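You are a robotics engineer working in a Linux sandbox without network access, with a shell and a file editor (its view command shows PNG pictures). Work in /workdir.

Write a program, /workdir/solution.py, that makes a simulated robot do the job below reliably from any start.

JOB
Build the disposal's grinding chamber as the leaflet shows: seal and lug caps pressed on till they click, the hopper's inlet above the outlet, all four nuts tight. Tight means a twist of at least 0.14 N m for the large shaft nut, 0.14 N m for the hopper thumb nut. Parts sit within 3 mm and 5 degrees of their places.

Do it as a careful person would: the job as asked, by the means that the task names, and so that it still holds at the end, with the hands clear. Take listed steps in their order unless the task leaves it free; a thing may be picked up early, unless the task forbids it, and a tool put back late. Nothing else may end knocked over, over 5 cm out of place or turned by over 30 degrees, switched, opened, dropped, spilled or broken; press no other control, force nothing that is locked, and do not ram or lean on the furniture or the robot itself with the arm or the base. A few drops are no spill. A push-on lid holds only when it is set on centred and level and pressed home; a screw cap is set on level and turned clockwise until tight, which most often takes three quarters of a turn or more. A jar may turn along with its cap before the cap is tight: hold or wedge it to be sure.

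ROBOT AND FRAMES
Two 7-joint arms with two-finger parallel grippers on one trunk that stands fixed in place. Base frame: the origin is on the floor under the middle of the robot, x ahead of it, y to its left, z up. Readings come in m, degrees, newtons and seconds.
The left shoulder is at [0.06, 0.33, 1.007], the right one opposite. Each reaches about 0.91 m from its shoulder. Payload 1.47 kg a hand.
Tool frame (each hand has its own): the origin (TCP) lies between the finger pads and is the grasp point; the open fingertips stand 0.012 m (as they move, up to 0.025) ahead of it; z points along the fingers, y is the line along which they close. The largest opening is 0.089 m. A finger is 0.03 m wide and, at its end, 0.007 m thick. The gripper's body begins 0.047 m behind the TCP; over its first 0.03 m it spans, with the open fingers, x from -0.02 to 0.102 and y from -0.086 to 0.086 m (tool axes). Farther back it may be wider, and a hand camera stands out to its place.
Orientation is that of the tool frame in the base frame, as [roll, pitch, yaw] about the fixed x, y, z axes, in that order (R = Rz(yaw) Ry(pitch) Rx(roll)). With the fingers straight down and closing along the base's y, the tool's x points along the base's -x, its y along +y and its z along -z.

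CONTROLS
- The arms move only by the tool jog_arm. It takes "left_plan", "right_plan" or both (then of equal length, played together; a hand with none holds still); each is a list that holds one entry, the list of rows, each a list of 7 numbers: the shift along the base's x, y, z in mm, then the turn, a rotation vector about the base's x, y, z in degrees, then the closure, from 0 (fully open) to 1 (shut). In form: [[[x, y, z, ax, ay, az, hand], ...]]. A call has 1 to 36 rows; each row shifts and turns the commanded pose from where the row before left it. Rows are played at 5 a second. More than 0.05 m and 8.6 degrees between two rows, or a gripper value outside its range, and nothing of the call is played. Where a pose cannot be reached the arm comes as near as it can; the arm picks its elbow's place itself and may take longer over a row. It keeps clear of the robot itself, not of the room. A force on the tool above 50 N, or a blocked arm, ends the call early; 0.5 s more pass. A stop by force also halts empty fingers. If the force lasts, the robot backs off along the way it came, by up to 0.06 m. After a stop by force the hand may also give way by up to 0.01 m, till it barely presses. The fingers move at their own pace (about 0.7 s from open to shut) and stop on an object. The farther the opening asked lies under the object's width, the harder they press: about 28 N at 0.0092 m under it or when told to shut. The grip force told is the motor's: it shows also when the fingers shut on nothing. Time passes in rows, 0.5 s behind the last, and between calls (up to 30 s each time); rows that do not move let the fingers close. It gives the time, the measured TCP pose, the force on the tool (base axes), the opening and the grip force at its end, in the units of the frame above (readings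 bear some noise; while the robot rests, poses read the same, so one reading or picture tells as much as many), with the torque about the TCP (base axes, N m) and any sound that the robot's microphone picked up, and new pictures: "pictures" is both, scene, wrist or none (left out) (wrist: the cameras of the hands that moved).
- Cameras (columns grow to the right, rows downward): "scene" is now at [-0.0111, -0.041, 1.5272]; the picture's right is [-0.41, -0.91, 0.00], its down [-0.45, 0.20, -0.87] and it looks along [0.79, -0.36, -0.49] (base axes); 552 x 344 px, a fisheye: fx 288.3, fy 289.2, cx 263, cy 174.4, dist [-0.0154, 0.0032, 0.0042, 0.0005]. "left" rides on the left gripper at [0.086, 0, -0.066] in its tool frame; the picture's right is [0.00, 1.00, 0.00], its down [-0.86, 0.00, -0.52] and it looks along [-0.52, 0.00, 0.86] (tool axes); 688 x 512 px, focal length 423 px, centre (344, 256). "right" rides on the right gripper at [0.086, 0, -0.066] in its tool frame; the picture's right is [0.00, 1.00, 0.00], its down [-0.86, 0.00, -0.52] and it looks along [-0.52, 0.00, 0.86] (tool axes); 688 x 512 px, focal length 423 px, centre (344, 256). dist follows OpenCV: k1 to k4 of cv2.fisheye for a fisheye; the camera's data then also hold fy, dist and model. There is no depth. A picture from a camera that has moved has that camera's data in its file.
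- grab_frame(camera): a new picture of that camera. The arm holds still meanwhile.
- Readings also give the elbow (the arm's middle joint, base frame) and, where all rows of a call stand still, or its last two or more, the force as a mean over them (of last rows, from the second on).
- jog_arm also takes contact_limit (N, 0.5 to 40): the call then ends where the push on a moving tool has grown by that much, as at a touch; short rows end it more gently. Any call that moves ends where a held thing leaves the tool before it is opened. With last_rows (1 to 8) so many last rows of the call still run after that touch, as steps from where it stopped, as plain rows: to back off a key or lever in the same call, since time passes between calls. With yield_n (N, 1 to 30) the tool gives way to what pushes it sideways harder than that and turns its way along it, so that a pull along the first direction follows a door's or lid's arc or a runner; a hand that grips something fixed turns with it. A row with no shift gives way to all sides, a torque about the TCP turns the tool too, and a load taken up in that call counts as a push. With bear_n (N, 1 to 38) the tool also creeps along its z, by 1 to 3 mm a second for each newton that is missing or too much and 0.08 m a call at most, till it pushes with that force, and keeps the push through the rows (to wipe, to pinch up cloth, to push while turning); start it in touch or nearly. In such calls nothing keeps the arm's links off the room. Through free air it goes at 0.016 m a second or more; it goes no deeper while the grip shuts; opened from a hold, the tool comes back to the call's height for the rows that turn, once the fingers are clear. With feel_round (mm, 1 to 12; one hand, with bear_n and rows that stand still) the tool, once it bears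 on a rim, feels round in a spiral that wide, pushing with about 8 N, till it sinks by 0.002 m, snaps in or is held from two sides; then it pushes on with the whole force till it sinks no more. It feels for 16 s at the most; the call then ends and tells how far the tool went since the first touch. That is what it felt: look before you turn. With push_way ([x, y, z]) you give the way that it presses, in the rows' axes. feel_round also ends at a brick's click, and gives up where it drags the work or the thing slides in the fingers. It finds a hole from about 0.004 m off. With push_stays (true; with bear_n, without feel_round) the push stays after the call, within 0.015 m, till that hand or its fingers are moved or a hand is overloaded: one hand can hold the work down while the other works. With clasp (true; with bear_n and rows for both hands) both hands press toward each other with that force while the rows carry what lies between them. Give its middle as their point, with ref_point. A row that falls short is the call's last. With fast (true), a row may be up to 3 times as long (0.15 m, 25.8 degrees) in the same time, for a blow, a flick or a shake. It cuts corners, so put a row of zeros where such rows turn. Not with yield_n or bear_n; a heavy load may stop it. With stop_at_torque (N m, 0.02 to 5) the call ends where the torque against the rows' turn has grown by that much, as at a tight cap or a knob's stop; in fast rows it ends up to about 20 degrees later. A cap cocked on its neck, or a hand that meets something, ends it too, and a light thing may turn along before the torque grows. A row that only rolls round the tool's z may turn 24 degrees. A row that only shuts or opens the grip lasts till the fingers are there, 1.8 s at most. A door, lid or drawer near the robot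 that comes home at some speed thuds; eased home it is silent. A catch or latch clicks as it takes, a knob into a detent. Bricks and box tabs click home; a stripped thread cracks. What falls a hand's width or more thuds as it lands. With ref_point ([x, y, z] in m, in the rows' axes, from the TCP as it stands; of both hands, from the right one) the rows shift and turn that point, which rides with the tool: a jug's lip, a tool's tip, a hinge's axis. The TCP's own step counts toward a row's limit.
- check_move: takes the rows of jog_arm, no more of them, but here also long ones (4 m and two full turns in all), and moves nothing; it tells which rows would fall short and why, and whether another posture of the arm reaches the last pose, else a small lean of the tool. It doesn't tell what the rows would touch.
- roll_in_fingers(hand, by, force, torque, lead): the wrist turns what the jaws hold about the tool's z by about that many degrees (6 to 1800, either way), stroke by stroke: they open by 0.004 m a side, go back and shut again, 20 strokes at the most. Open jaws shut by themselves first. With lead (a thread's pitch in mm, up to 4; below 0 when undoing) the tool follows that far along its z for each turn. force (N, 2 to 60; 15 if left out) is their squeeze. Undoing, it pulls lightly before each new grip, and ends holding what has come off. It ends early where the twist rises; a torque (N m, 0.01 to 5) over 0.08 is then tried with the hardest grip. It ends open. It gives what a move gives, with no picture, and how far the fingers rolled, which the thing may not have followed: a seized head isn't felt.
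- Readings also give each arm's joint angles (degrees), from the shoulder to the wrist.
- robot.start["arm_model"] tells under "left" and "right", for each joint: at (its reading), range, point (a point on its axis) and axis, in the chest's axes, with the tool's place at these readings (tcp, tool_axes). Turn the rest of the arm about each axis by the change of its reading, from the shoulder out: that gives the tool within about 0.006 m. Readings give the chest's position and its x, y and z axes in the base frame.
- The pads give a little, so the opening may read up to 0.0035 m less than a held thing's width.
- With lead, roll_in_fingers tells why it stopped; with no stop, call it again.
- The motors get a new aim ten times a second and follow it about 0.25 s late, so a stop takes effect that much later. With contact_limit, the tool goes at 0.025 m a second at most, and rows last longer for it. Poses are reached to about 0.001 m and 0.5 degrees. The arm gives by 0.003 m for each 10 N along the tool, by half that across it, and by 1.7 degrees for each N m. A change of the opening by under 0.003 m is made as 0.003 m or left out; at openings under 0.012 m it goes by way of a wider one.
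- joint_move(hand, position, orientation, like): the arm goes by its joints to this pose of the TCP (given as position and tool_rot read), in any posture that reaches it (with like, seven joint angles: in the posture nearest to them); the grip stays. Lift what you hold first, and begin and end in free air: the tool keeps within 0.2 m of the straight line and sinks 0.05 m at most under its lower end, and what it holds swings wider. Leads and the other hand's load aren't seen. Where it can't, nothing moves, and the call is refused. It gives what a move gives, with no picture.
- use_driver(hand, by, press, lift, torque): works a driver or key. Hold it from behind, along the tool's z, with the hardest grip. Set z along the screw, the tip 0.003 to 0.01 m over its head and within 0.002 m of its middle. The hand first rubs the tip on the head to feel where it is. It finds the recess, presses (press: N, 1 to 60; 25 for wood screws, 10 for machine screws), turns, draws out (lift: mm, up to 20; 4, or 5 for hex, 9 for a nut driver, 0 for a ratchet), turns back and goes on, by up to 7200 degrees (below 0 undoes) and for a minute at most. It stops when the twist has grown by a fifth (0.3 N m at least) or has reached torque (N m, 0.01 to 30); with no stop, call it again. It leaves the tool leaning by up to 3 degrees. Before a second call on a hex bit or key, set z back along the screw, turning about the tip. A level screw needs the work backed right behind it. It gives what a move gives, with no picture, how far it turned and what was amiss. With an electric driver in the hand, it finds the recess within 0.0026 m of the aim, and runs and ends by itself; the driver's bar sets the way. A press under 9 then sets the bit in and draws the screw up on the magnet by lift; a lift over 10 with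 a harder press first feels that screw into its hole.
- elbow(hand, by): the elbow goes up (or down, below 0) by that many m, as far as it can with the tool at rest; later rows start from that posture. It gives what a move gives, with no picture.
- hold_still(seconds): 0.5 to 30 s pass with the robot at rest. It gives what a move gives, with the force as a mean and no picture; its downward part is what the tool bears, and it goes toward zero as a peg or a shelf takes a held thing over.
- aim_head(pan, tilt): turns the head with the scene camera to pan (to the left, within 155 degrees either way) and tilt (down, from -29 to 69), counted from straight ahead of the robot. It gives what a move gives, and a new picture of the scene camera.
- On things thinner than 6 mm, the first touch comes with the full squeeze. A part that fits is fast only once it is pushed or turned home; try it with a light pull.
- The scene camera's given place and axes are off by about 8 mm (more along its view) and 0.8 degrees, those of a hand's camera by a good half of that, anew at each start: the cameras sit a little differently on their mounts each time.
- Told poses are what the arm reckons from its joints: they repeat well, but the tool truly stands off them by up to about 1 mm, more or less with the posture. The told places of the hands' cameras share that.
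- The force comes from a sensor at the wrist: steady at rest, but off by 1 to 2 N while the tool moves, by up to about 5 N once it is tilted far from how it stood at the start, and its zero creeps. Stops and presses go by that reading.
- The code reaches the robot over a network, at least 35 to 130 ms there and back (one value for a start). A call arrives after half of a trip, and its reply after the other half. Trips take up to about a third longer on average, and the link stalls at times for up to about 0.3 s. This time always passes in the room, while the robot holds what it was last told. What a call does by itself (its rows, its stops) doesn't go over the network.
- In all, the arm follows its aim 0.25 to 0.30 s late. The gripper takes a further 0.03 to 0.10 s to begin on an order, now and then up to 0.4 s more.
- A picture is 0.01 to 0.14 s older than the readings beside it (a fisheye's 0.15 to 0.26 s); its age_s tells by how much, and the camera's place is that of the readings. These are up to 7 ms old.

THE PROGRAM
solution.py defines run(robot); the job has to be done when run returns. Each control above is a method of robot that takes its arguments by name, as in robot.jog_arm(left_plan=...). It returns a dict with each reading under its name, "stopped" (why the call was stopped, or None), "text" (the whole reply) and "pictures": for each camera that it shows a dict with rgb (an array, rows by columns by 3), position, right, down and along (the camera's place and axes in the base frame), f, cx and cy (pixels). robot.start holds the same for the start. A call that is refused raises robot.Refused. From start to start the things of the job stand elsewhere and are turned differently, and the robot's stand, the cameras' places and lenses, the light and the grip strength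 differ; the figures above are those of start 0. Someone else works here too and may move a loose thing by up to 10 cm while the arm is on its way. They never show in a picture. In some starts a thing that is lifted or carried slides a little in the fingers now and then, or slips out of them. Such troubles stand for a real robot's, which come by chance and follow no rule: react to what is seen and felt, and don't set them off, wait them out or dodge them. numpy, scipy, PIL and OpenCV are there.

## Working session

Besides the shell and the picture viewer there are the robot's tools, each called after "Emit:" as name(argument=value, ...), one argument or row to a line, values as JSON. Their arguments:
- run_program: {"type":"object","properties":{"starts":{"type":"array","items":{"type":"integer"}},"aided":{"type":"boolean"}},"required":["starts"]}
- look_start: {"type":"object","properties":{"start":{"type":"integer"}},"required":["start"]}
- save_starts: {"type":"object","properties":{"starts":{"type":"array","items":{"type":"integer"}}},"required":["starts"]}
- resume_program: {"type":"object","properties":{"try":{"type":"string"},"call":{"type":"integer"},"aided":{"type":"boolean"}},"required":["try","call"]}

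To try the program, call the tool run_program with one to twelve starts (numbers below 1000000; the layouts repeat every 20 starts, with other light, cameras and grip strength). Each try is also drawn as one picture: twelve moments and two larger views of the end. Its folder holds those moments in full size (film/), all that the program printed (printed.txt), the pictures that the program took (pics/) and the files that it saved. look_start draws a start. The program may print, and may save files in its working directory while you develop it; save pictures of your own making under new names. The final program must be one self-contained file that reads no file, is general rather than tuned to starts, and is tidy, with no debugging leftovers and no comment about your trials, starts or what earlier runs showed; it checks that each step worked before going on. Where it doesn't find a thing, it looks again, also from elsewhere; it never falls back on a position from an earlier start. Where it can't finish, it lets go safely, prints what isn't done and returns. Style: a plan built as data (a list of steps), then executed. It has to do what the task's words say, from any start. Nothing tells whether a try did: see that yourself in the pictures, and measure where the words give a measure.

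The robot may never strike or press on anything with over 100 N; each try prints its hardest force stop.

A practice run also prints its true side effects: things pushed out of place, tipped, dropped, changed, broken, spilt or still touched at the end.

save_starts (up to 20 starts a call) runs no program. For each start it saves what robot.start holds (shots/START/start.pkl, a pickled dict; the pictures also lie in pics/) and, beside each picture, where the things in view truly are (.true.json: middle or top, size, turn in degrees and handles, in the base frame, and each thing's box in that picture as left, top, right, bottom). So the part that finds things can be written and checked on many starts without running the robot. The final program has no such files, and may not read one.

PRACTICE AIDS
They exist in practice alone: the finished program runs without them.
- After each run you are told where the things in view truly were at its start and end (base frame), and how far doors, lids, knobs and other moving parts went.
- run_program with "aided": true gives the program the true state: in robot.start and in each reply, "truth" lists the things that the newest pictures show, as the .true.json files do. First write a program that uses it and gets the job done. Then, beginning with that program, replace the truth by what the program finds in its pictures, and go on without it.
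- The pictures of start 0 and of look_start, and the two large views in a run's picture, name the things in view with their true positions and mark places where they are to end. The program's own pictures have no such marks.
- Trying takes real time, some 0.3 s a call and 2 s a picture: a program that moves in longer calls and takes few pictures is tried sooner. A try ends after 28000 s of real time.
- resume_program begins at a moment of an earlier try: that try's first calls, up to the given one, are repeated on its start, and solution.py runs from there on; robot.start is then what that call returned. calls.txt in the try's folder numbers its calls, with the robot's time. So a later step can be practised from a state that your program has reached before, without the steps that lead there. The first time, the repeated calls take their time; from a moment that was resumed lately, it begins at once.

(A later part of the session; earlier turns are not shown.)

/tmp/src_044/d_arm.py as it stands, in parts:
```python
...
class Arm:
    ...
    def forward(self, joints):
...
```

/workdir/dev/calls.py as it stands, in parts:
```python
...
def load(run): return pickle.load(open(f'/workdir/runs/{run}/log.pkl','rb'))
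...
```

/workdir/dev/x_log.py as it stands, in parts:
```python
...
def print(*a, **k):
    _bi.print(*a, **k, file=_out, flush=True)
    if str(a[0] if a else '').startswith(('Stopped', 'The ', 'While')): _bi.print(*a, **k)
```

```bash
cd /workdir/dev; cat ../runs/045_start120/out.txt | cut -c1-170; python3 calls.py 045_start120 0 100 | cut -c1-230
```

```text
TIP thumb nut 2 right [ 626. -421.  743.] -80
PICK thumb nut right cost 1.2 lean 0 az -30 186.9
  spot [-0.12 -0.17  0.32] 0.0 0.83
  spot [ 0.22  0.14 -0.08] 0.0 0.96
  grip 22.0 27.8 [0.1 0.  0.3]
  grip 22.0 27.5 [ 0.2  1.4 -0.4]
  tipped 9.9 22.0
  grip 22.0 27.8 [ 0.   1.3 -0.5]
  tipped 5.5 22.0
VIEW 2 thumb nut 47 [ 625.5 -421.   743.2]
VIEW 2 thumb nut 52 [ 625.5 -421.   743.2]
VIEW 2 thumb nut 58 [ 625.5 -421.   743.2]
VIEW 2 thumb nut 64 [ 625.5 -421.   743.2]
VIEW 2 thumb nut 70 [ 625.5 -421.   743.2]
TIP lug cap 2 right [ 645. -328.  743.] -40
PICK lug cap right cost 1.6 lean 0 az -90 298.2
  spot [0.14 0.04 0.33] 0.0 0.84
  spot [ 0.03  0.37 -0.06] -0.0 0.9
  grip 14.8 28.1 [0.  0.3 0.7]
While the fingers don't get round it
VIEW 2 lug cap 105 [ 644.9 -328.1  743.2]
VIEW 2 lug cap 111 [ 644.9 -328.1  743.2]
VIEW 2 lug cap 117 [ 644.9 -328.1  743.2]
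VIEW 2 lug cap 123 [ 644.9 -328.1  743.2]
VIEW 2 lug cap 129 [ 644.9 -328.1  743.2]
TIP shaft nut 2 right [ 569. -458.  743.] -20
PICK shaft nut right cost 0.1 lean 0 az -30 399.6
  spot [0.19 0.08 0.22] 0.0 0.88
  spot [-0.09 -0.08  0.07] 0.0 0.89
  grip 26.0 27.9 [0.1 0.3 0.4]
  grip 24.9 27.8 [-0.1 -0.4  0. ]
While stopped in row 2 (right hand): the arm was blocked (forearm on something outside); the commanded pose is now the measured one
VIEW 2 shaft nut 168 [ 569.4 -457.7  743.2]
VIEW 2 shaft nut 174 [ 569.4 -457.7  743.2]
VIEW 2 shaft nut 180 [ 569.4 -457.7  743.2]
VIEW 2 shaft nut 186 [ 569.4 -457.7  743.2]
VIEW 2 shaft nut 192 [ 569.4 -457.7  743.2]
TIP shaft seal 2 right [ 556. -339.  743.] -80
PICK shaft seal right cost 1.3 lean 0 az 0 510.5
  spot [-0.06 -0.41  0.23] 0.0 0.97
  spot [0.15 0.2  0.02] 0.0 0.93
  grip 29.6 19.0 [-0.2  0.2  0.5]
While stopped in row 2 (right hand): the held thing left the tool; the commanded pose is now the measured one
VIEW 2 shaft seal 219 [ 556.6 -343.2  743.5]
VIEW 2 shaft seal 224 [ 556.6 -343.2  743.5]
VIEW 2 shaft seal 230 [ 556.6 -343.2  743.5]
VIEW 2 shaft seal 236 [ 556.6 -343.2  743.5]
VIEW 2 shaft seal 242 [ 556.6 -343.2  743.5]
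TIP shaft spacer 2 right [ 648. -358.  743.] -60
PICK shaft spacer right cost 0.8 lean 0 az -30 593.5
  spot [-0.   -0.47  0.4 ] 0.0 0.94
  spot [-0.01  0.27 -0.18] 0.0 0.81
  grip 26.0 28.1 [-0.2  0.2  0.3]
While stopped in row 9 (right hand): the force on the tool passed its limit at 50 N (the readings are from after the stop); the commanded pose is now the measured one
VIEW 2 shaft spacer 275 [ 648.4 -357.9  743.2]
VIEW 2 shaft spacer 281 [ 648.4 -357.9  743.2]
VIEW 2 shaft spacer 287 [ 648.4 -357.9  743.2]
VIEW 2 shaft spacer 293 [ 648.4 -357.9  743.2]
VIEW 2 shaft spacer 299 [ 648.4 -357.9  743.2]
1 189 joint l    -> [ 300.1  409.8 1069.9] az0 w88.7 F [ 0.2 -0.1 -0.9] M0.01 
2 191 joint r    -> [ 678.7 -385.5  981. ] az-30 w26.4 F [-0.1 -0.1  0. ] M0.00 
3 192 jog_a r 1 [0. 0. 0. 0. 0. 0.]  -> [ 678.8 -385.   980.5] az-30 w32.5 F [-0.1 -0.1  0. ] M0.01 
6 196 jog_a r 8 [  -0.6   -0.4 -169.1   -0.2   -0.1    0. ]  -> [ 677.6 -386.5  812.5] az-30 w32.5 F [0.1 0.  0.3] M0.00 
7 197 jog_a r 5 [  0.6   1.1 -18.   -0.    0.1  -0. ] {'contact_limit': 4.0} -> [ 678.1 -385.2  793.6] az-30 w32.5 F [0.  0.2 0.3] M0.00 
10 200 jog_a r 3 [ 0.3 -0.1 -9.6 -0.   0.1 -0. ] {'contact_limit': 4.0} -> [ 678.2 -385.   784.1] az-30 w32.5 F [0.  0.2 0.1] M0.00 
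11 202 jog_a r 7 [  0.3  -0.3 -12.7   0.4  -0.    0. ] {'contact_limit': 4.0} -> [ 678.6 -384.8  771.7] az-30 w32.5 F [0.1 0.  0.1] M0.00 
12 203 jog_a r 1 [0. 0. 0. 0. 0. 0.]  -> [ 678.3 -384.7  771.7] az-30 w22.0 F [0.2 0.  0.4] M0.00 
14 206 jog_a r 4 [ 0.  0. 40.  0.  0.  0.]  -> [ 678.1 -385.   811.2] az-30 w22.0 F [-0.1  0.1 -0.3] M0.00 
15 208 jog_a r 8 [  0.    0.  172.7   0.    0.    0. ]  -> [ 678.3 -384.9  983.8] az-30 w22.0 F [ 0.2  0.2 -0.8] M0.00 
16 210 joint r    -> [ 625.1 -420.8  983.7] az-80 w22.0 F [ 0.1  0.1 -0.1] M0.00 
17 212 jog_a r 8 [   0.4   -0.2 -172.2   -0.     0.1   -0. ]  -> [ 626.3 -421.1  812. ] az-80 w22.0 F [ 0.1  0.2 -0.2] M0.01 
18 217 jog_a r 22 [ -0.8   0.1 -43.5  -0.    0.1  -0.1] {'contact_limit': 4.0} -> [ 626.1 -421.3  771.9] az-80 w22.0 F [-0.1  0.1  0.3] M0.00 stopped in row 22 (right hand): the force on the tool changed by as much as was asked; t
19 218 jog_a r 1 [0. 0. 0. 0. 0. 0.]  -> [ 626.1 -421.3  771.8] az-80 w30.0 F [-0.1  0.2  0.3] M0.01 
20 220 jog_a r 6 [ 0.  0. 30.  0.  0.  0.]  -> [ 626.  -420.7  802.1] az-80 w30.0 F [-0.2  0.1  0.2] M0.00 
21 222 jog_a r 9 [  0.    0.  178.3   0.    0.    0. ]  -> [ 626.1 -421.5  980.1] az-80 w30.0 F [0.1 0.  0. ] M-0.01 
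22 224 joint r    -> [ 623.3 -409.   982. ] az-80 w30.0 F [ 0.2  1.3 -0.4] M-0.06 
23 226 jog_a r 1 [0. 0. 0. 0. 0. 0.]  -> [ 623.3 -409.1  982. ] az-80 w32.9 F [ 0.2  1.3 -0.4] M-0.06 
24 228 jog_a r 9 [   0.2   -0.2 -180.6    0.1   -0.2    0. ]  -> [ 623.4 -409.5  800.6] az-80 w32.9 F [ 0.3  1.4 -0.6] M-0.06 
25 229 jog_a r 1 [  0.1   0.2 -17.2   0.1  -0.    0.1]  -> [ 623.9 -409.3  784.4] az-80 w32.9 F [ 0.4  1.2 -0.4] M-0.06 
26 231 jog_a r 5 [ -0.4   0.  -13.    0.1   0.   -0. ] {'contact_limit': 4.0} -> [ 627.8 -410.9  777.8] az-82 w32.9 F [ 0.1  1.3 -0.3] M-0.04 
27 232 jog_a r 1 [0. 0. 0. 0. 0. 0.]  -> [ 628.7 -411.1  778.4] az-82 w22.0 F [ 0.3  1.4 -0.3] M-0.07 
29 235 jog_a r 4 [ 0.  0. 20.  0.  0.  0.]  -> [ 622.7 -408.8  790.2] az-80 w22.0 F [ 0.1  1.3 -0.7] M-0.03 
30 238 jog_a r 11 [  6.5 -32.9  -7.2  83.4  15.    0.1]  -> [ 630.7 -441.8  783.6] az-80 w22.0 F [ 0.1 -0.5 -0.3] M-0.01 
31 240 jog_a r 16 [ -1.5   0.1 -31.6  -0.1   0.4   0.1] {'contact_limit': 4.0} -> [ 629.7 -442.1  772.9] az-80 w22.0 F [-0.3 -0.6  0.4] M-0.01 stopped in row 8 (right hand): the force on the tool changed by as much as was asked; t
32 241 jog_a r 1 [0. 0. 0. 0. 0. 0.]  -> [ 629.6 -442.1  772.9] az-80 w31.9 F [-0.2 -0.6  0.1] M-0.01 
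33 242 jog_a r 3 [0. 0. 8. 0. 0. 0.]  -> [ 629.5 -442.   780.4] az-80 w31.9 F [ 0.  -0.5  0. ] M0.00 
34 245 jog_a r 11 [ -6.   32.7   3.  -83.9 -14.9   0.1]  -> [ 624.  -408.8  784.4] az-80 w31.9 F [-0.2  1.4 -0.5] M-0.01 
35 247 jog_a r 5 [ -0.5  -0.5 -13.    0.    0.3  -0. ] {'contact_limit': 4.0} -> [ 627.4 -411.9  779. ] az-82 w31.9 F [ 0.   1.3 -0.6] M-0.03 
36 248 jog_a r 1 [0. 0. 0. 0. 0. 0.]  -> [ 628.  -411.5  778.9] az-81 w22.0 F [-0.1  1.4 -0.4] M-0.03 
38 250 jog_a r 4 [ 0.  0. 20.  0.  0.  0.]  -> [ 622.4 -409.5  790.7] az-80 w22.0 F [ 0.2  1.2 -1. ] M-0.04 
39 253 jog_a r 11 [  5.9 -27.3  -3.2  83.8  14.5  -0.2]  -> [ 628.7 -437.1  787.9] az-80 w22.0 F [-0.3 -0.7 -0.2] M-0.03 
40 256 jog_a r 16 [ -0.4   0.3 -31.4   0.2   0.2   0.1] {'contact_limit': 4.0} -> [ 629.  -436.7  773. ] az-80 w22.0 F [ 0.1 -0.7  0.5] M0.00 stopped in row 10 (right hand): the force on the tool changed by as much as was asked; t
41 257 jog_a r 1 [0. 0. 0. 0. 0. 0.]  -> [ 629.  -436.7  772.9] az-80 w31.5 F [ 0.  -0.7  0.2] M0.00 
42 258 jog_a r 3 [0. 0. 8. 0. 0. 0.]  -> [ 628.8 -436.8  781.1] az-80 w31.5 F [ 0.  -0.6 -0.1] M-0.01 
43 261 jog_a r 10 [  0.    0.  203.4   0.    0.    0. ]  -> [ 628.3 -437.7  983.1] az-80 w31.5 F [-0.1 -0.7 -0.2] M-0.01 
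44 263 joint r    -> [ 579.  -413.6 1057.8] az-9 w31.5 F [0. 0. 0.] M0.00 
45 264 jog_a r 1 [0. 0. 0. 0. 0. 0.]  -> [ 579.  -413.7 1057.5] az-9 w39.5 F [ 0.1 -0.1  0.1] M0.01 
48 267 joint r    -> [ 603.7 -417.2  982.5] az-9 w39.5 F [0.  0.1 0.3] M0.00 
49 268 jog_a r 1 [0. 0. 0. 0. 0. 0.]  -> [ 603.4 -417.6  982.5] az-9 w39.5 F [-0.1  0.   0.4] M0.00 
50 270 jog_a r 5 [  0.    0.2 -89.2  -0.1   0.2   0. ]  -> [ 603.2 -417.7  893.4] az-9 w39.5 F [0.  0.1 0.2] M0.00 
53 273 jog_a r 5 [ 0.   0.  89.1  0.   0.   0. ]  -> [ 603.6 -417.6  983.1] az-9 w39.5 F [-0.2  0.   0.1] M0.00 
54 274 joint r    -> [ 596.7 -416.6  981.4] az-9 w39.5 F [0.1 0.4 0.2] M-0.01 
55 275 jog_a r 1 [0. 0. 0. 0. 0. 0.]  -> [ 596.6 -416.8  981.5] az-9 w39.5 F [0.1 0.2 0.2] M-0.01 
56 277 jog_a r 8 [   0.1    0.5 -159.1   -0.     0.    -0. ]  -> [ 596.6 -415.4  822.3] az-9 w39.5 F [-0.2  0.2  0.3] M0.00 
59 280 jog_a r 8 [  0.    0.  159.3   0.    0.    0. ]  -> [ 596.2 -415.6  981.9] az-9 w39.5 F [-0.2  0.1 -0.1] M-0.01 
60 283 joint r    -> [ 611.6 -446.3  982.3] az61 w39.5 F [-0.3 -0.1  0.3] M-0.01 
61 284 jog_a r 1 [0. 0. 0. 0. 0. 0.]  -> [ 611.5 -446.4  982.3] az61 w39.5 F [-0.2  0.   0.3] M0.00 
62 286 jog_a r 8 [  -0.2   -0.1 -159.9   -0.1    0.2    0.1]  -> [ 611.7 -446.9  822.4] az61 w39.5 F [ 0.2 -0.2  0.4] M0.00 
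65 290 jog_a r 8 [  0.    0.  159.9   0.    0.    0. ]  -> [ 610.9 -447.2  981.7] az61 w39.5 F [-0.2 -0.2 -0.2] M-0.01 
66 294 joint r    -> [ 616.3 -373.5  983.6] az-79 w39.5 F [0.  0.9 0.2] M-0.01 
67 295 jog_a r 1 [0. 0. 0. 0. 0. 0.]  -> [ 616.2 -373.7  983.6] az-79 w39.5 F [-0.1  0.9  0.1] M0.00 
68 297 jog_a r 8 [   0.1    0.6 -171.5   -0.     0.1    0. ]  -> [ 616.6 -372.7  812.8] az-79 w39.5 F [0.  0.9 0.1] M-0.01 
71 303 jog_a r 8 [  0.    0.  170.9   0.    0.    0. ]  -> [ 616.5 -372.3  983.7] az-79 w39.5 F [ 0.1  0.9 -0.3] M-0.02 
72 305 joint r    -> [ 626.5 -447.6  979.8] az-90 w39.5 F [0.  0.2 0.3] M0.00 
73 306 jog_a r 1 [0. 0. 0. 0. 0. 0.]  -> [ 626.4 -447.6  979.5] az-90 w24.9 F [0.  0.2 0.2] M0.00 
76 309 jog_a r 8 [   0.8   -0.  -169.5    0.    -0.    -0.1]  -> [ 627.5 -447.9  809.9] az-90 w24.9 F [-0.1  0.2  0.3] M0.00 
77 311 jog_a r 5 [ -0.3   0.3 -17.4   0.   -0.   -0.1] {'contact_limit': 4.0} -> [ 626.9 -447.5  792.4] az-90 w24.9 F [0.1 0.3 0.1] M0.01 
80 314 jog_a r 3 [  0.3   0.1 -10.2  -0.    0.1  -0.1] {'contact_limit': 4.0} -> [ 627.5 -447.   782.2] az-90 w24.9 F [-0.2  0.1  0.5] M0.01 
81 316 jog_a r 7 [ -0.3  -0.3 -12.3   0.   -0.    0.4] {'contact_limit': 4.0} -> [ 627.6 -447.5  769.6] az-90 w24.9 F [0.  0.4 0.2] M0.00 
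82 317 jog_a r 1 [0. 0. 0. 0. 0. 0.]  -> [ 627.7 -447.5  769.9] az-90 w14.8 F [-0.1  0.3  0.5] M0.00 
84 320 jog_a r 4 [ 0.  0. 40.  0.  0.  0.]  -> [ 627.4 -447.2  810.4] az-90 w14.8 F [-0.1  0.1  0.1] M0.00 
85 322 jog_a r 8 [  0.    0.  171.7   0.    0.    0. ]  -> [ 627.2 -447.2  982.8] az-90 w14.8 F [-0.1  0.2  0.3] M0.00 
86 324 joint r    -> [ 645.  -328.1  982.1] az-10 w14.8 F [-0.1  0.1  0.1] M0.00 
87 326 jog_a r 8 [  -0.1   -0.  -172.4   -0.    -0.1    0.1]  -> [ 645.2 -328.4  809.6] az-10 w14.8 F [0.  0.2 0.3] M0.01 
88 331 jog_a r 22 [ -0.3   0.3 -42.9  -0.   -0.1   0.2] {'contact_limit': 4.0} -> [ 645.  -328.5  770. ] az-10 w14.8 F [-0.1  0.4  0.4] M0.01 stopped in row 22 (right hand): the force on the tool changed by as much as was asked; t
89 332 jog_a r 1 [0. 0. 0. 0. 0. 0.]  -> [ 644.9 -328.5  769.9] az-10 w23.2 F [0.  0.2 0.2] M0.01 
90 334 jog_a r 6 [ 0.  0. 30.  0.  0.  0.]  -> [ 644.6 -327.9  800.1] az-10 w23.2 F [ 0.2  0.1 -0.1] M0.01 
91 337 jog_a r 9 [  0.    0.  180.5   0.    0.    0. ]  -> [ 644.9 -328.4  980.8] az-10 w23.2 F [ 0.   0.1 -0.3] M0.00 
92 340 joint r    -> [ 635.6 -320.3  981.9] az-40 w23.2 F [ 0.3  0.3 -0.1] M-0.04 
93 340 jog_a r 1 [0. 0. 0. 0. 0. 0.]  -> [ 635.8 -320.7  981.8] az-40 w23.2 F [ 0.   0.2 -0.1] M0.00 
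94 343 jog_a r 9 [   0.     0.2 -180.5   -0.1   -0.    -0.1]  -> [ 635.9 -322.4  801.1] az-40 w23.2 F [ 0.2 -3.   0. ] M0.17 
95 344 jog_a r 1 [ -0.1   1.9 -17.8  -0.3  -0.1  -0. ]  -> [ 638.  -319.4  793.9] az-42 w23.2 F [-2.2 -4.7 18.5] M0.70 
96 345 jog_a r 8 [ -2.2  -1.1 -22.6  -3.   -0.2  -1. ] {'contact_limit': 4.0} -> [ 637.5 -319.   792.8] az-42 w23.2 F [-0.2 -1.4  0.2] M0.11 stopped in row 3 (right hand): the force on the tool changed by as much as was asked; the
98 347 jog_a r 1 [0. 0. 0. 0. 0. 0.]  -> [ 637.7 -318.9  792.8] az-42 w31.2 F [-0.3  0.3 -0.1] M0.00 
99 355 jog_a r 36 [  0.   0. 143.   0.   0.   0.] {'contact_limit': 9} -> [ 637.7 -318.2  936.6] az-42 w31.2 F [-0.1  0.2 -0.1] M-0.02 
100 358 jog_a r 12 [ 0.   0.  47.7  0.   0.   0. ] {'contact_limit': 9} -> [ 638.1 -318.3  984.4] az-42 w31.2 F [-0.1  0.1 -0.2] M0.00 
```

View /workdir/runs/045_start120/film.png

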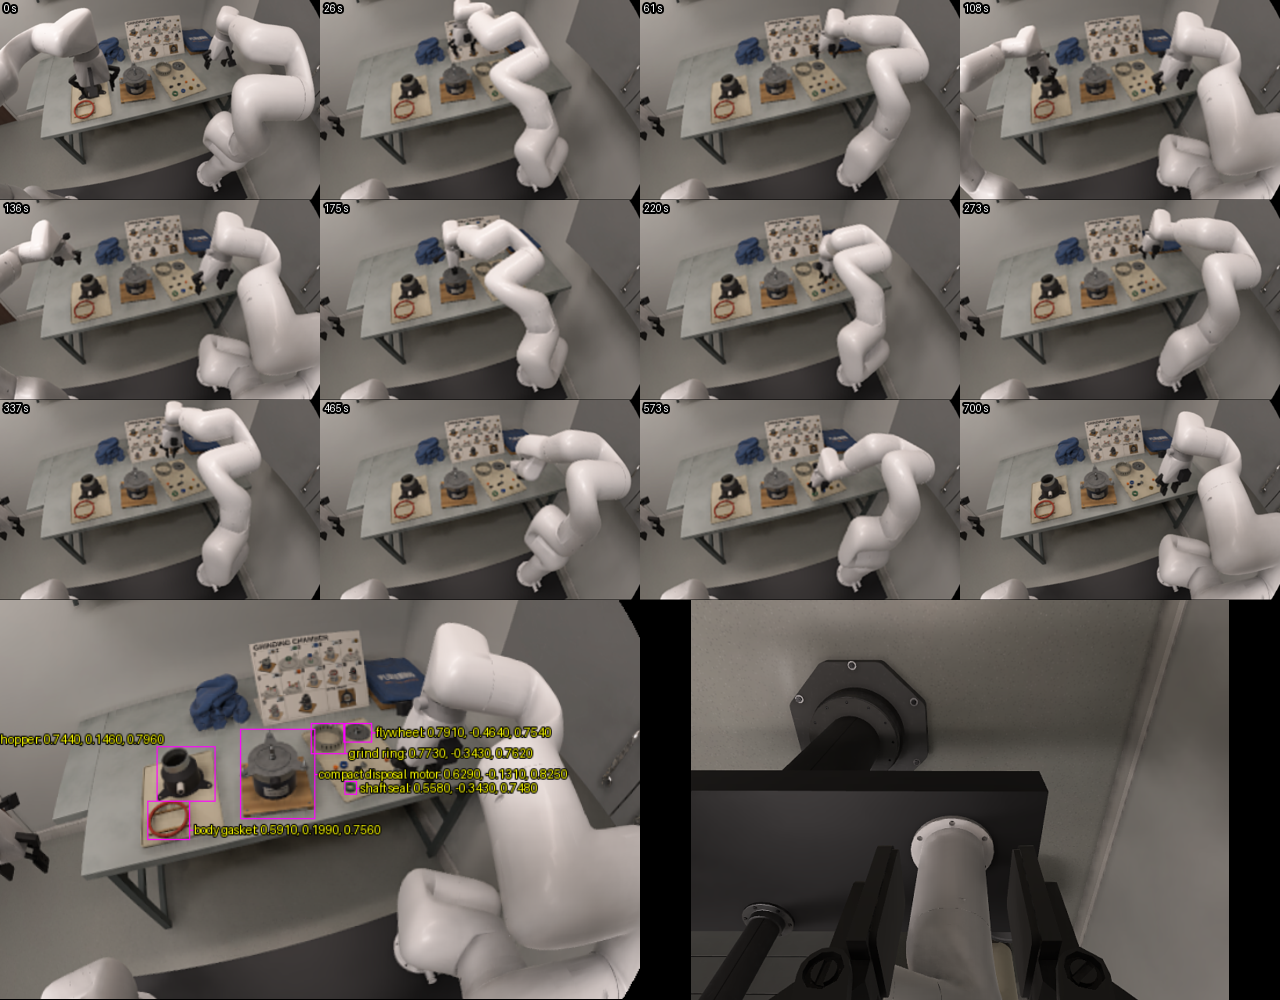

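```bash
cd /workdir/dev; python3 calls.py 045_start120 150 164 | cut -c1-250; python3 calls.py 045_start120 203 214 | cut -c1-250;python3 calls.py 045_start120 262 272 | cut -c1-250; python3 - <<'E'
from calls import *
L=load('045_start120')
class R: start=pickle.load(open('/workdir/shots/0/start.pkl','rb'))
a=Arm(R,'right')
for e in L:
    if e['n'] in (24,25,26,27,29,30,93,94,95,154,155,156,157,158,159,160,161,266,267,268) and 'reply' in e:
        q=np.array(e['reply']['right_joint angles']);_,p,ax,pv=a.forward(q[None]);print(e['n'],q,'elb',pv[0,3].round(),'wr',pv[0,5].round(),ax[0,5])
print(a.pivots,a.axes,a.zero)
E
```

```text
150 437 jog_a r 9 [  0.    0.  178.5   0.    0.    0. ]  -> [ 569.1 -457.5  979.4] az-35 w34.0 F [-0.2  0.1 -0.2] M0.00 
151 439 joint r    -> [ 397.6    7.9 1081.9] az-37 w34.0 F [0.  0.1 0.1] M0.00 
152 443 joint r    -> [ 557.7 -454.   980.8] az-20 w34.0 F [-0.4 -0.2  0.3] M0.03 
153 444 jog_a r 1 [0. 0. 0. 0. 0. 0.]  -> [ 558.3 -453.9  981.8] az-20 w36.9 F [-0.3 -0.3  0.2] M0.04 
154 447 jog_a r 9 [   0.     0.2 -180.5   -0.1    0.1    0.1]  -> [ 558.2 -453.2  800.5] az-20 w36.9 F [-0.2 -0.4  0.2] M0.06 
155 448 jog_a r 1 [  0.1  -0.5 -17.2  -0.1   0.1   0. ]  -> [ 558.3 -454.1  783.8] az-20 w36.9 F [ 0.  -0.3  0.1] M0.04 
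156 449 jog_a r 5 [  0.    0.4 -12.5   0.1  -0.2  -0.2] {'contact_limit': 4.0} -> [ 558.  -454.1  770.8] az-20 w36.9 F [-0.2 -0.2  0. ] M0.02 
157 450 jog_a r 1 [0. 0. 0. 0. 0. 0.]  -> [ 558.1 -453.9  771.2] az-20 w24.9 F [-0.1 -0.1 -0.1] M0.03 
159 453 jog_a r 4 [ 0.  0. 20.  0.  0.  0.]  -> [ 558.5 -453.5  791.4] az-20 w24.9 F [-0.1 -0.4 -0.5] M0.05 
160 455 jog_a r 11 [ 30.6 -11.4  -8.4  29.   79.8  -0.2]  -> [ 559.2 -451.9  791.8] az-20 w24.9 F [-0.1 -0.4 -0.3] M0.04 stopped in row 2 (right hand): the arm was blocked (forearm on something outside); the commanded pose is now t
162 458 jog_a r 1 [0. 0. 0. 0. 0. 0.]  -> [ 559.2 -451.9  792. ] az-20 w33.3 F [-0.1 -0.4  0. ] M0.04 
163 465 jog_a r 36 [  0.    0.  142.6   0.    0.    0. ] {'contact_limit': 9} -> [ 559.4 -452.5  936. ] az-20 w33.3 F [ 0.  -0.4  0.1] M0.04 
164 468 jog_a r 12 [ 0.   0.  47.5  0.   0.   0. ] {'contact_limit': 9} -> [ 558.6 -451.8  984.7] az-20 w33.3 F [-0.2 -0.2  0. ] M0.02 
203 528 jog_a r 6 [  0.7   0.1 -11.    0.4  -0.1  -0.4] {'contact_limit': 4.0} -> [ 556.7 -343.1  769.5] az-0 w46.0 F [-0.1  0.2  0.3] M0.00 
204 530 jog_a r 1 [0. 0. 0. 0. 0. 0.]  -> [ 556.7 -343.2  768.8] az-0 w41.2 F [0.  0.1 0.3] M-0.01 
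206 532 jog_a r 4 [ 0.  0. 40.  0.  0.  0.]  -> [ 556.6 -343.2  782. ] az-0 w33.6 F [-0.3  0.2  0.1] M-0.01 stopped in row 2 (right hand): the held thing left the tool; the commanded pose is now the measured one
208 541 jog_a r 36 [  0.    0.  143.4   0.    0.    0. ] {'contact_limit': 9} -> [ 555.8 -343.4  926.2] az-0 w33.6 F [-0.3  0.1  0. ] M-0.01 
209 544 jog_a r 14 [ 0.   0.  55.8  0.   0.   0. ] {'contact_limit': 9} -> [ 555.9 -343.5  982.4] az-0 w33.6 F [-0.2  0.1  0.1] M-0.01 
210 545 joint r    -> [ 556.7 -343.8  980.9] az-0 w33.6 F [-0.2  0.1  0.1] M-0.01 
211 548 jog_a r 8 [  -0.1    0.6 -171.6   -0.     0.     0.1]  -> [ 556.  -342.4  809.6] az-0 w33.6 F [-0.3  0.2  0.3] M-0.01 
212 552 jog_a r 22 [  0.6  -0.8 -43.3  -0.   -0.1   0.1] {'contact_limit': 4.0} -> [ 556.9 -342.6  774.2] az-0 w33.6 F [-0.1  0.1  0.5] M-0.02 stopped in row 20 (right hand): the force on the tool changed by as much as was asked; the commanded pose n
213 553 jog_a r 1 [0. 0. 0. 0. 0. 0.]  -> [ 556.9 -342.7  774.2] az-0 w44.5 F [-0.2  0.1  0.5] M-0.01 
214 555 jog_a r 6 [ 0.  0. 30.  0.  0.  0.]  -> [ 556.2 -342.3  804.6] az-0 w44.5 F [-0.4  0.   0.2] M-0.01 
262 628 jog_a r 6 [ 0.  0. 30.  0.  0.  0.]  -> [ 648.1 -357.1  799.9] az-60 w32.9 F [-0.3  0.2  0.2] M-0.02 
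263 631 jog_a r 9 [  0.    0.  180.5   0.    0.    0. ]  -> [ 648.  -356.7  981.1] az-60 w32.9 F [-0.5  0.2  0.2] M-0.01 
264 633 joint r    -> [ 642.4 -347.9  982.2] az-60 w32.9 F [ 0.   1.  -0.1] M-0.07 
265 635 jog_a r 1 [0. 0. 0. 0. 0. 0.]  -> [ 642.5 -348.   982.2] az-60 w35.9 F [-0.1  1.  -0.1] M-0.06 
266 637 jog_a r 9 [  -0.     0.3 -180.9   -0.1    0.     0.1]  -> [ 642.5 -348.2  819.4] az-60 w35.9 F [ 0.4  0.4 -1.1] M-0.10 stopped in row 9 (right hand): the force on the tool passed its limit at 50 N (the readings are from after the
268 639 jog_a r 1 [0. 0. 0. 0. 0. 0.]  -> [ 642.6 -347.5  820.4] az-60 w44.1 F [-0.3  1.  -0.1] M-0.04 
269 647 jog_a r 36 [  0.    0.  141.5   0.    0.    0. ] {'contact_limit': 9} -> [ 642.9 -347.1  960.9] az-60 w44.1 F [-0.2  0.7 -0.4] M-0.05 
270 649 jog_a r 5 [ 0.   0.  19.7  0.   0.   0. ] {'contact_limit': 9} -> [ 642.9 -347.1  980.9] az-60 w44.1 F [-0.2  0.9 -0.2] M-0.05 
271 651 joint r    -> [ 397.9    7.8 1081.9] az-7 w44.1 F [-0.4  0.5  0.4] M-0.01 
272 653 joint r    -> [ 574.2 -353.8 1052. ] az-3 w44.1 F [-0.4 -0.7  0.6] M0.04 
24 [ 35.7  41.2 -31.3 107.2 -49.3  49.3 128.4] elb [ 260. -220. 1198.] wr [ 534. -246.  980.] [-0.69  0.33 -0.64]
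25 [ 35.2  43.5 -31.  106.5 -49.2  48.1 129.7] elb [ 267. -217. 1189.] wr [ 536. -248.  965.] [-0.7   0.32 -0.63]
26 [ 34.7  44.5 -31.1 106.  -49.1  46.7 130.7] elb [ 271. -217. 1185.] wr [ 538. -252.  960.] [-0.71  0.32 -0.63]
27 [ 35.   44.5 -31.4 106.2 -49.5  46.3 131.2] elb [ 270. -216. 1185.] wr [ 538. -252.  960.] [-0.71  0.32 -0.63]
29 [ 35.5  42.3 -31.3 107.3 -49.3  48.  129.3] elb [ 263. -218. 1194.] wr [ 534. -249.  972.] [-0.7   0.33 -0.63]
30 [-27.5  46.2   9.7  82.6  20.5  68.3  49.6] elb [ 284. -436. 1173.] wr [ 586. -531. 1022.] [0.52 0.76 0.39]
93 [ 26.    4.8 -15.6 123.5 -77.1  39.2 109.4] elb [ 134. -310. 1295.] wr [ 446. -255. 1144.] [-0.63  0.09 -0.77]
94 [  21.1   27.6  -11.6  121.3 -100.6   35.8  142.7] elb [ 233. -274. 1243.] wr [ 478. -251.  993.] [-0.78 -0.38 -0.5 ]
95 [  19.9   28.3  -11.4  120.6 -102.8   32.7  145.1] elb [ 237. -277. 1241.] wr [ 483. -258.  991.] [-0.77 -0.41 -0.49]
154 [ -26.3   16.2   13.   137.7 -165.4   29.5  168. ] elb [ 183. -377. 1274.] wr [ 403. -414. 1003.] [-0.45 -0.88 -0.17]
155 [ -32.7   19.7   18.9  137.5 -165.3   32.5  165.1] elb [ 192. -394. 1266.] wr [ 402. -418.  986.] [-0.47 -0.86 -0.21]
156 [ -40.4   23.1   26.1  137.6 -164.7   35.2  161.2] elb [ 196. -415. 1258.] wr [ 399. -421.  972.] [-0.49 -0.83 -0.26]
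157 [ -40.4   23.1   26.1  137.6 -164.7   35.2  161.2] elb [ 196. -415. 1258.] wr [ 399. -421.  972.] [-0.49 -0.83 -0.26]
158 [ -40.4   23.1   26.1  137.6 -164.7   35.2  161.2] elb [ 196. -415. 1258.] wr [ 399. -421.  972.] [-0.49 -0.83 -0.26]
159 [ -40.9   19.4   26.7  137.8 -163.6   31.9  161.3] elb [ 183. -405. 1268.] wr [ 400. -422.  992.] [-0.5  -0.83 -0.26]
160 [ -66.1   27.1   50.4  139.1 -158.    36.1  145.2] elb [ 163. -463. 1253.] wr [ 389. -434.  985.] [-0.59 -0.66 -0.46]
161 [ -66.1   27.1   50.4  139.1 -158.    36.1  145.2] elb [ 163. -463. 1253.] wr [ 389. -434.  985.] [-0.59 -0.66 -0.46]
266 [ 39.5  34.  -31.1 114.1 -65.3  39.  128.9] elb [ 232. -223. 1225.] wr [ 504. -229. 1003.] [-0.77  0.07 -0.63]
267 [ 39.9  34.3 -31.2 113.9 -65.5  39.7 129.3] elb [ 233. -221. 1224.] wr [ 505. -226. 1002.] [-0.77  0.06 -0.63]
268 [ 39.9  34.3 -31.2 113.9 -65.5  39.7 129.3] elb [ 233. -221. 1224.] wr [ 505. -226. 1002.] [-0.77  0.06 -0.63]
[[  60.13 -329.98 1007.1 ]
 [  60.13 -329.98 1007.1 ]
 [  24.69 -227.29 1279.2 ]
 [  70.   -249.57 1293.5 ]
 [ 373.97 -425.15 1303.5 ]
 [ 373.97 -425.15 1303.5 ]
 [ 437.59 -466.83 1206.6 ]] [[ 0.    0.    1.  ]
 [ 0.95  0.33  0.  ]
 [-0.12  0.35  0.93]
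 [ 0.49  0.83 -0.25]
 [ 0.82 -0.54 -0.19]
 [ 0.55  0.84  0.  ]
 [ 0.    0.   -1.  ]] [-70.97 -21.76  42.61 117.44  14.84  79.24 146.68]
```

```bash
cd /workdir/dev; python3 - <<'E'
from calls import *
for run in ('045_start120','038_start112','035_start64','044_start120','044_start122'):
    L=load(run)
    idx=[i for i,e in enumerate(L) if 'reply' in e and e['name']=='jog_arm' and e['args'].get('right_plan') and abs((1-e['args']['right_plan'][0][0][6])*89-32)<.01 and len(e['args']['right_plan'][0])==1 and e['reply']['right_opening']>.0285 and e['reply']['right_opening']<.045 and e['reply']['right_position'][2]<.772]
    print(run)
    for i in idx[:2]:
        for e in L[i:i+9]:
            if 'reply' in e:
                o=e['reply'];print('  ',e['n'],e['name'][:5],round(o['clock'],1),o['right_position'][2],o['right_opening'],o['right_finger_force'],(o['stopped'] or '')[:60])
        print()
E
grep -h -A3 "PICK shaft seal" ../runs/04[34]*/out.txt ../runs/038*/out.txt | grep grip | cut -c1-20 | tr '\n' ' '
```

```text
045_start120
   204 jog_a 530.0 0.7688 0.0412 0.0 
   205 hold_ 531.1 0.7693 0.0296 19.0 
   206 jog_a 531.9 0.782 0.0336 3.7 stopped in row 2 (right hand): the held thing left the tool;
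   207 hold_ 533.0 0.7822 0.0336 3.8 
   208 jog_a 540.9 0.9262 0.0336 4.1 
   209 jog_a 544.4 0.9824 0.0336 3.6 
   210 joint 545.4 0.9809 0.0336 4.0 
   211 jog_a 547.6 0.8096 0.0336 3.8 
   212 jog_a 552.2 0.7742 0.0336 3.9 stopped in row 20 (right hand): the force on the tool change

038_start112
   111 jog_a 201.6 0.7691 0.0341 3.9 
   112 hold_ 202.6 0.7691 0.0341 3.4 
   113 hold_ 203.7 0.7691 0.0341 4.1 
  grip 33.6 4.4 [ 0.   grip 33.9 3.5 [-0.   grip 31.5 8.5 [0.    grip 34.0 3.8 [-0.   grip 34.0 4.3 [-0.   grip 33.8 4.1 [0.1   grip 33.5 5.0 [-0.   grip 34.0 4.1 [-0.   grip 34.1 3.7 [-0.   grip 33.1 2.7 [ 0.   grip 34.0 3.9 [ 0.   grip 34.0 3.8 [-0.   grip 34.0 3.8 [ 0.   grip 33.1 5.2 [-1.   grip 33.6 3.4 [-0.   grip 33.6 3.6 [ 0.   grip 34.1 4.1 [ 0.   grip 33.6 4.1 [-0.   grip 34.1 3.4 [0.3   grip 33.5 4.4 [-0.   grip 33.7 4.2 [-0.   grip 34.0 4.1 [0.4   grip 34.0 3.8 [0.1   grip 33.6 4.2 [ 0.   grip 34.0 3.8 [ 0.   grip 31.6 9.1 [-0.   grip 34.0 4.1 [0.  Traceback (most recent call last):
  File "<stdin>", line 9, in <module>
KeyError: 'clock'
```

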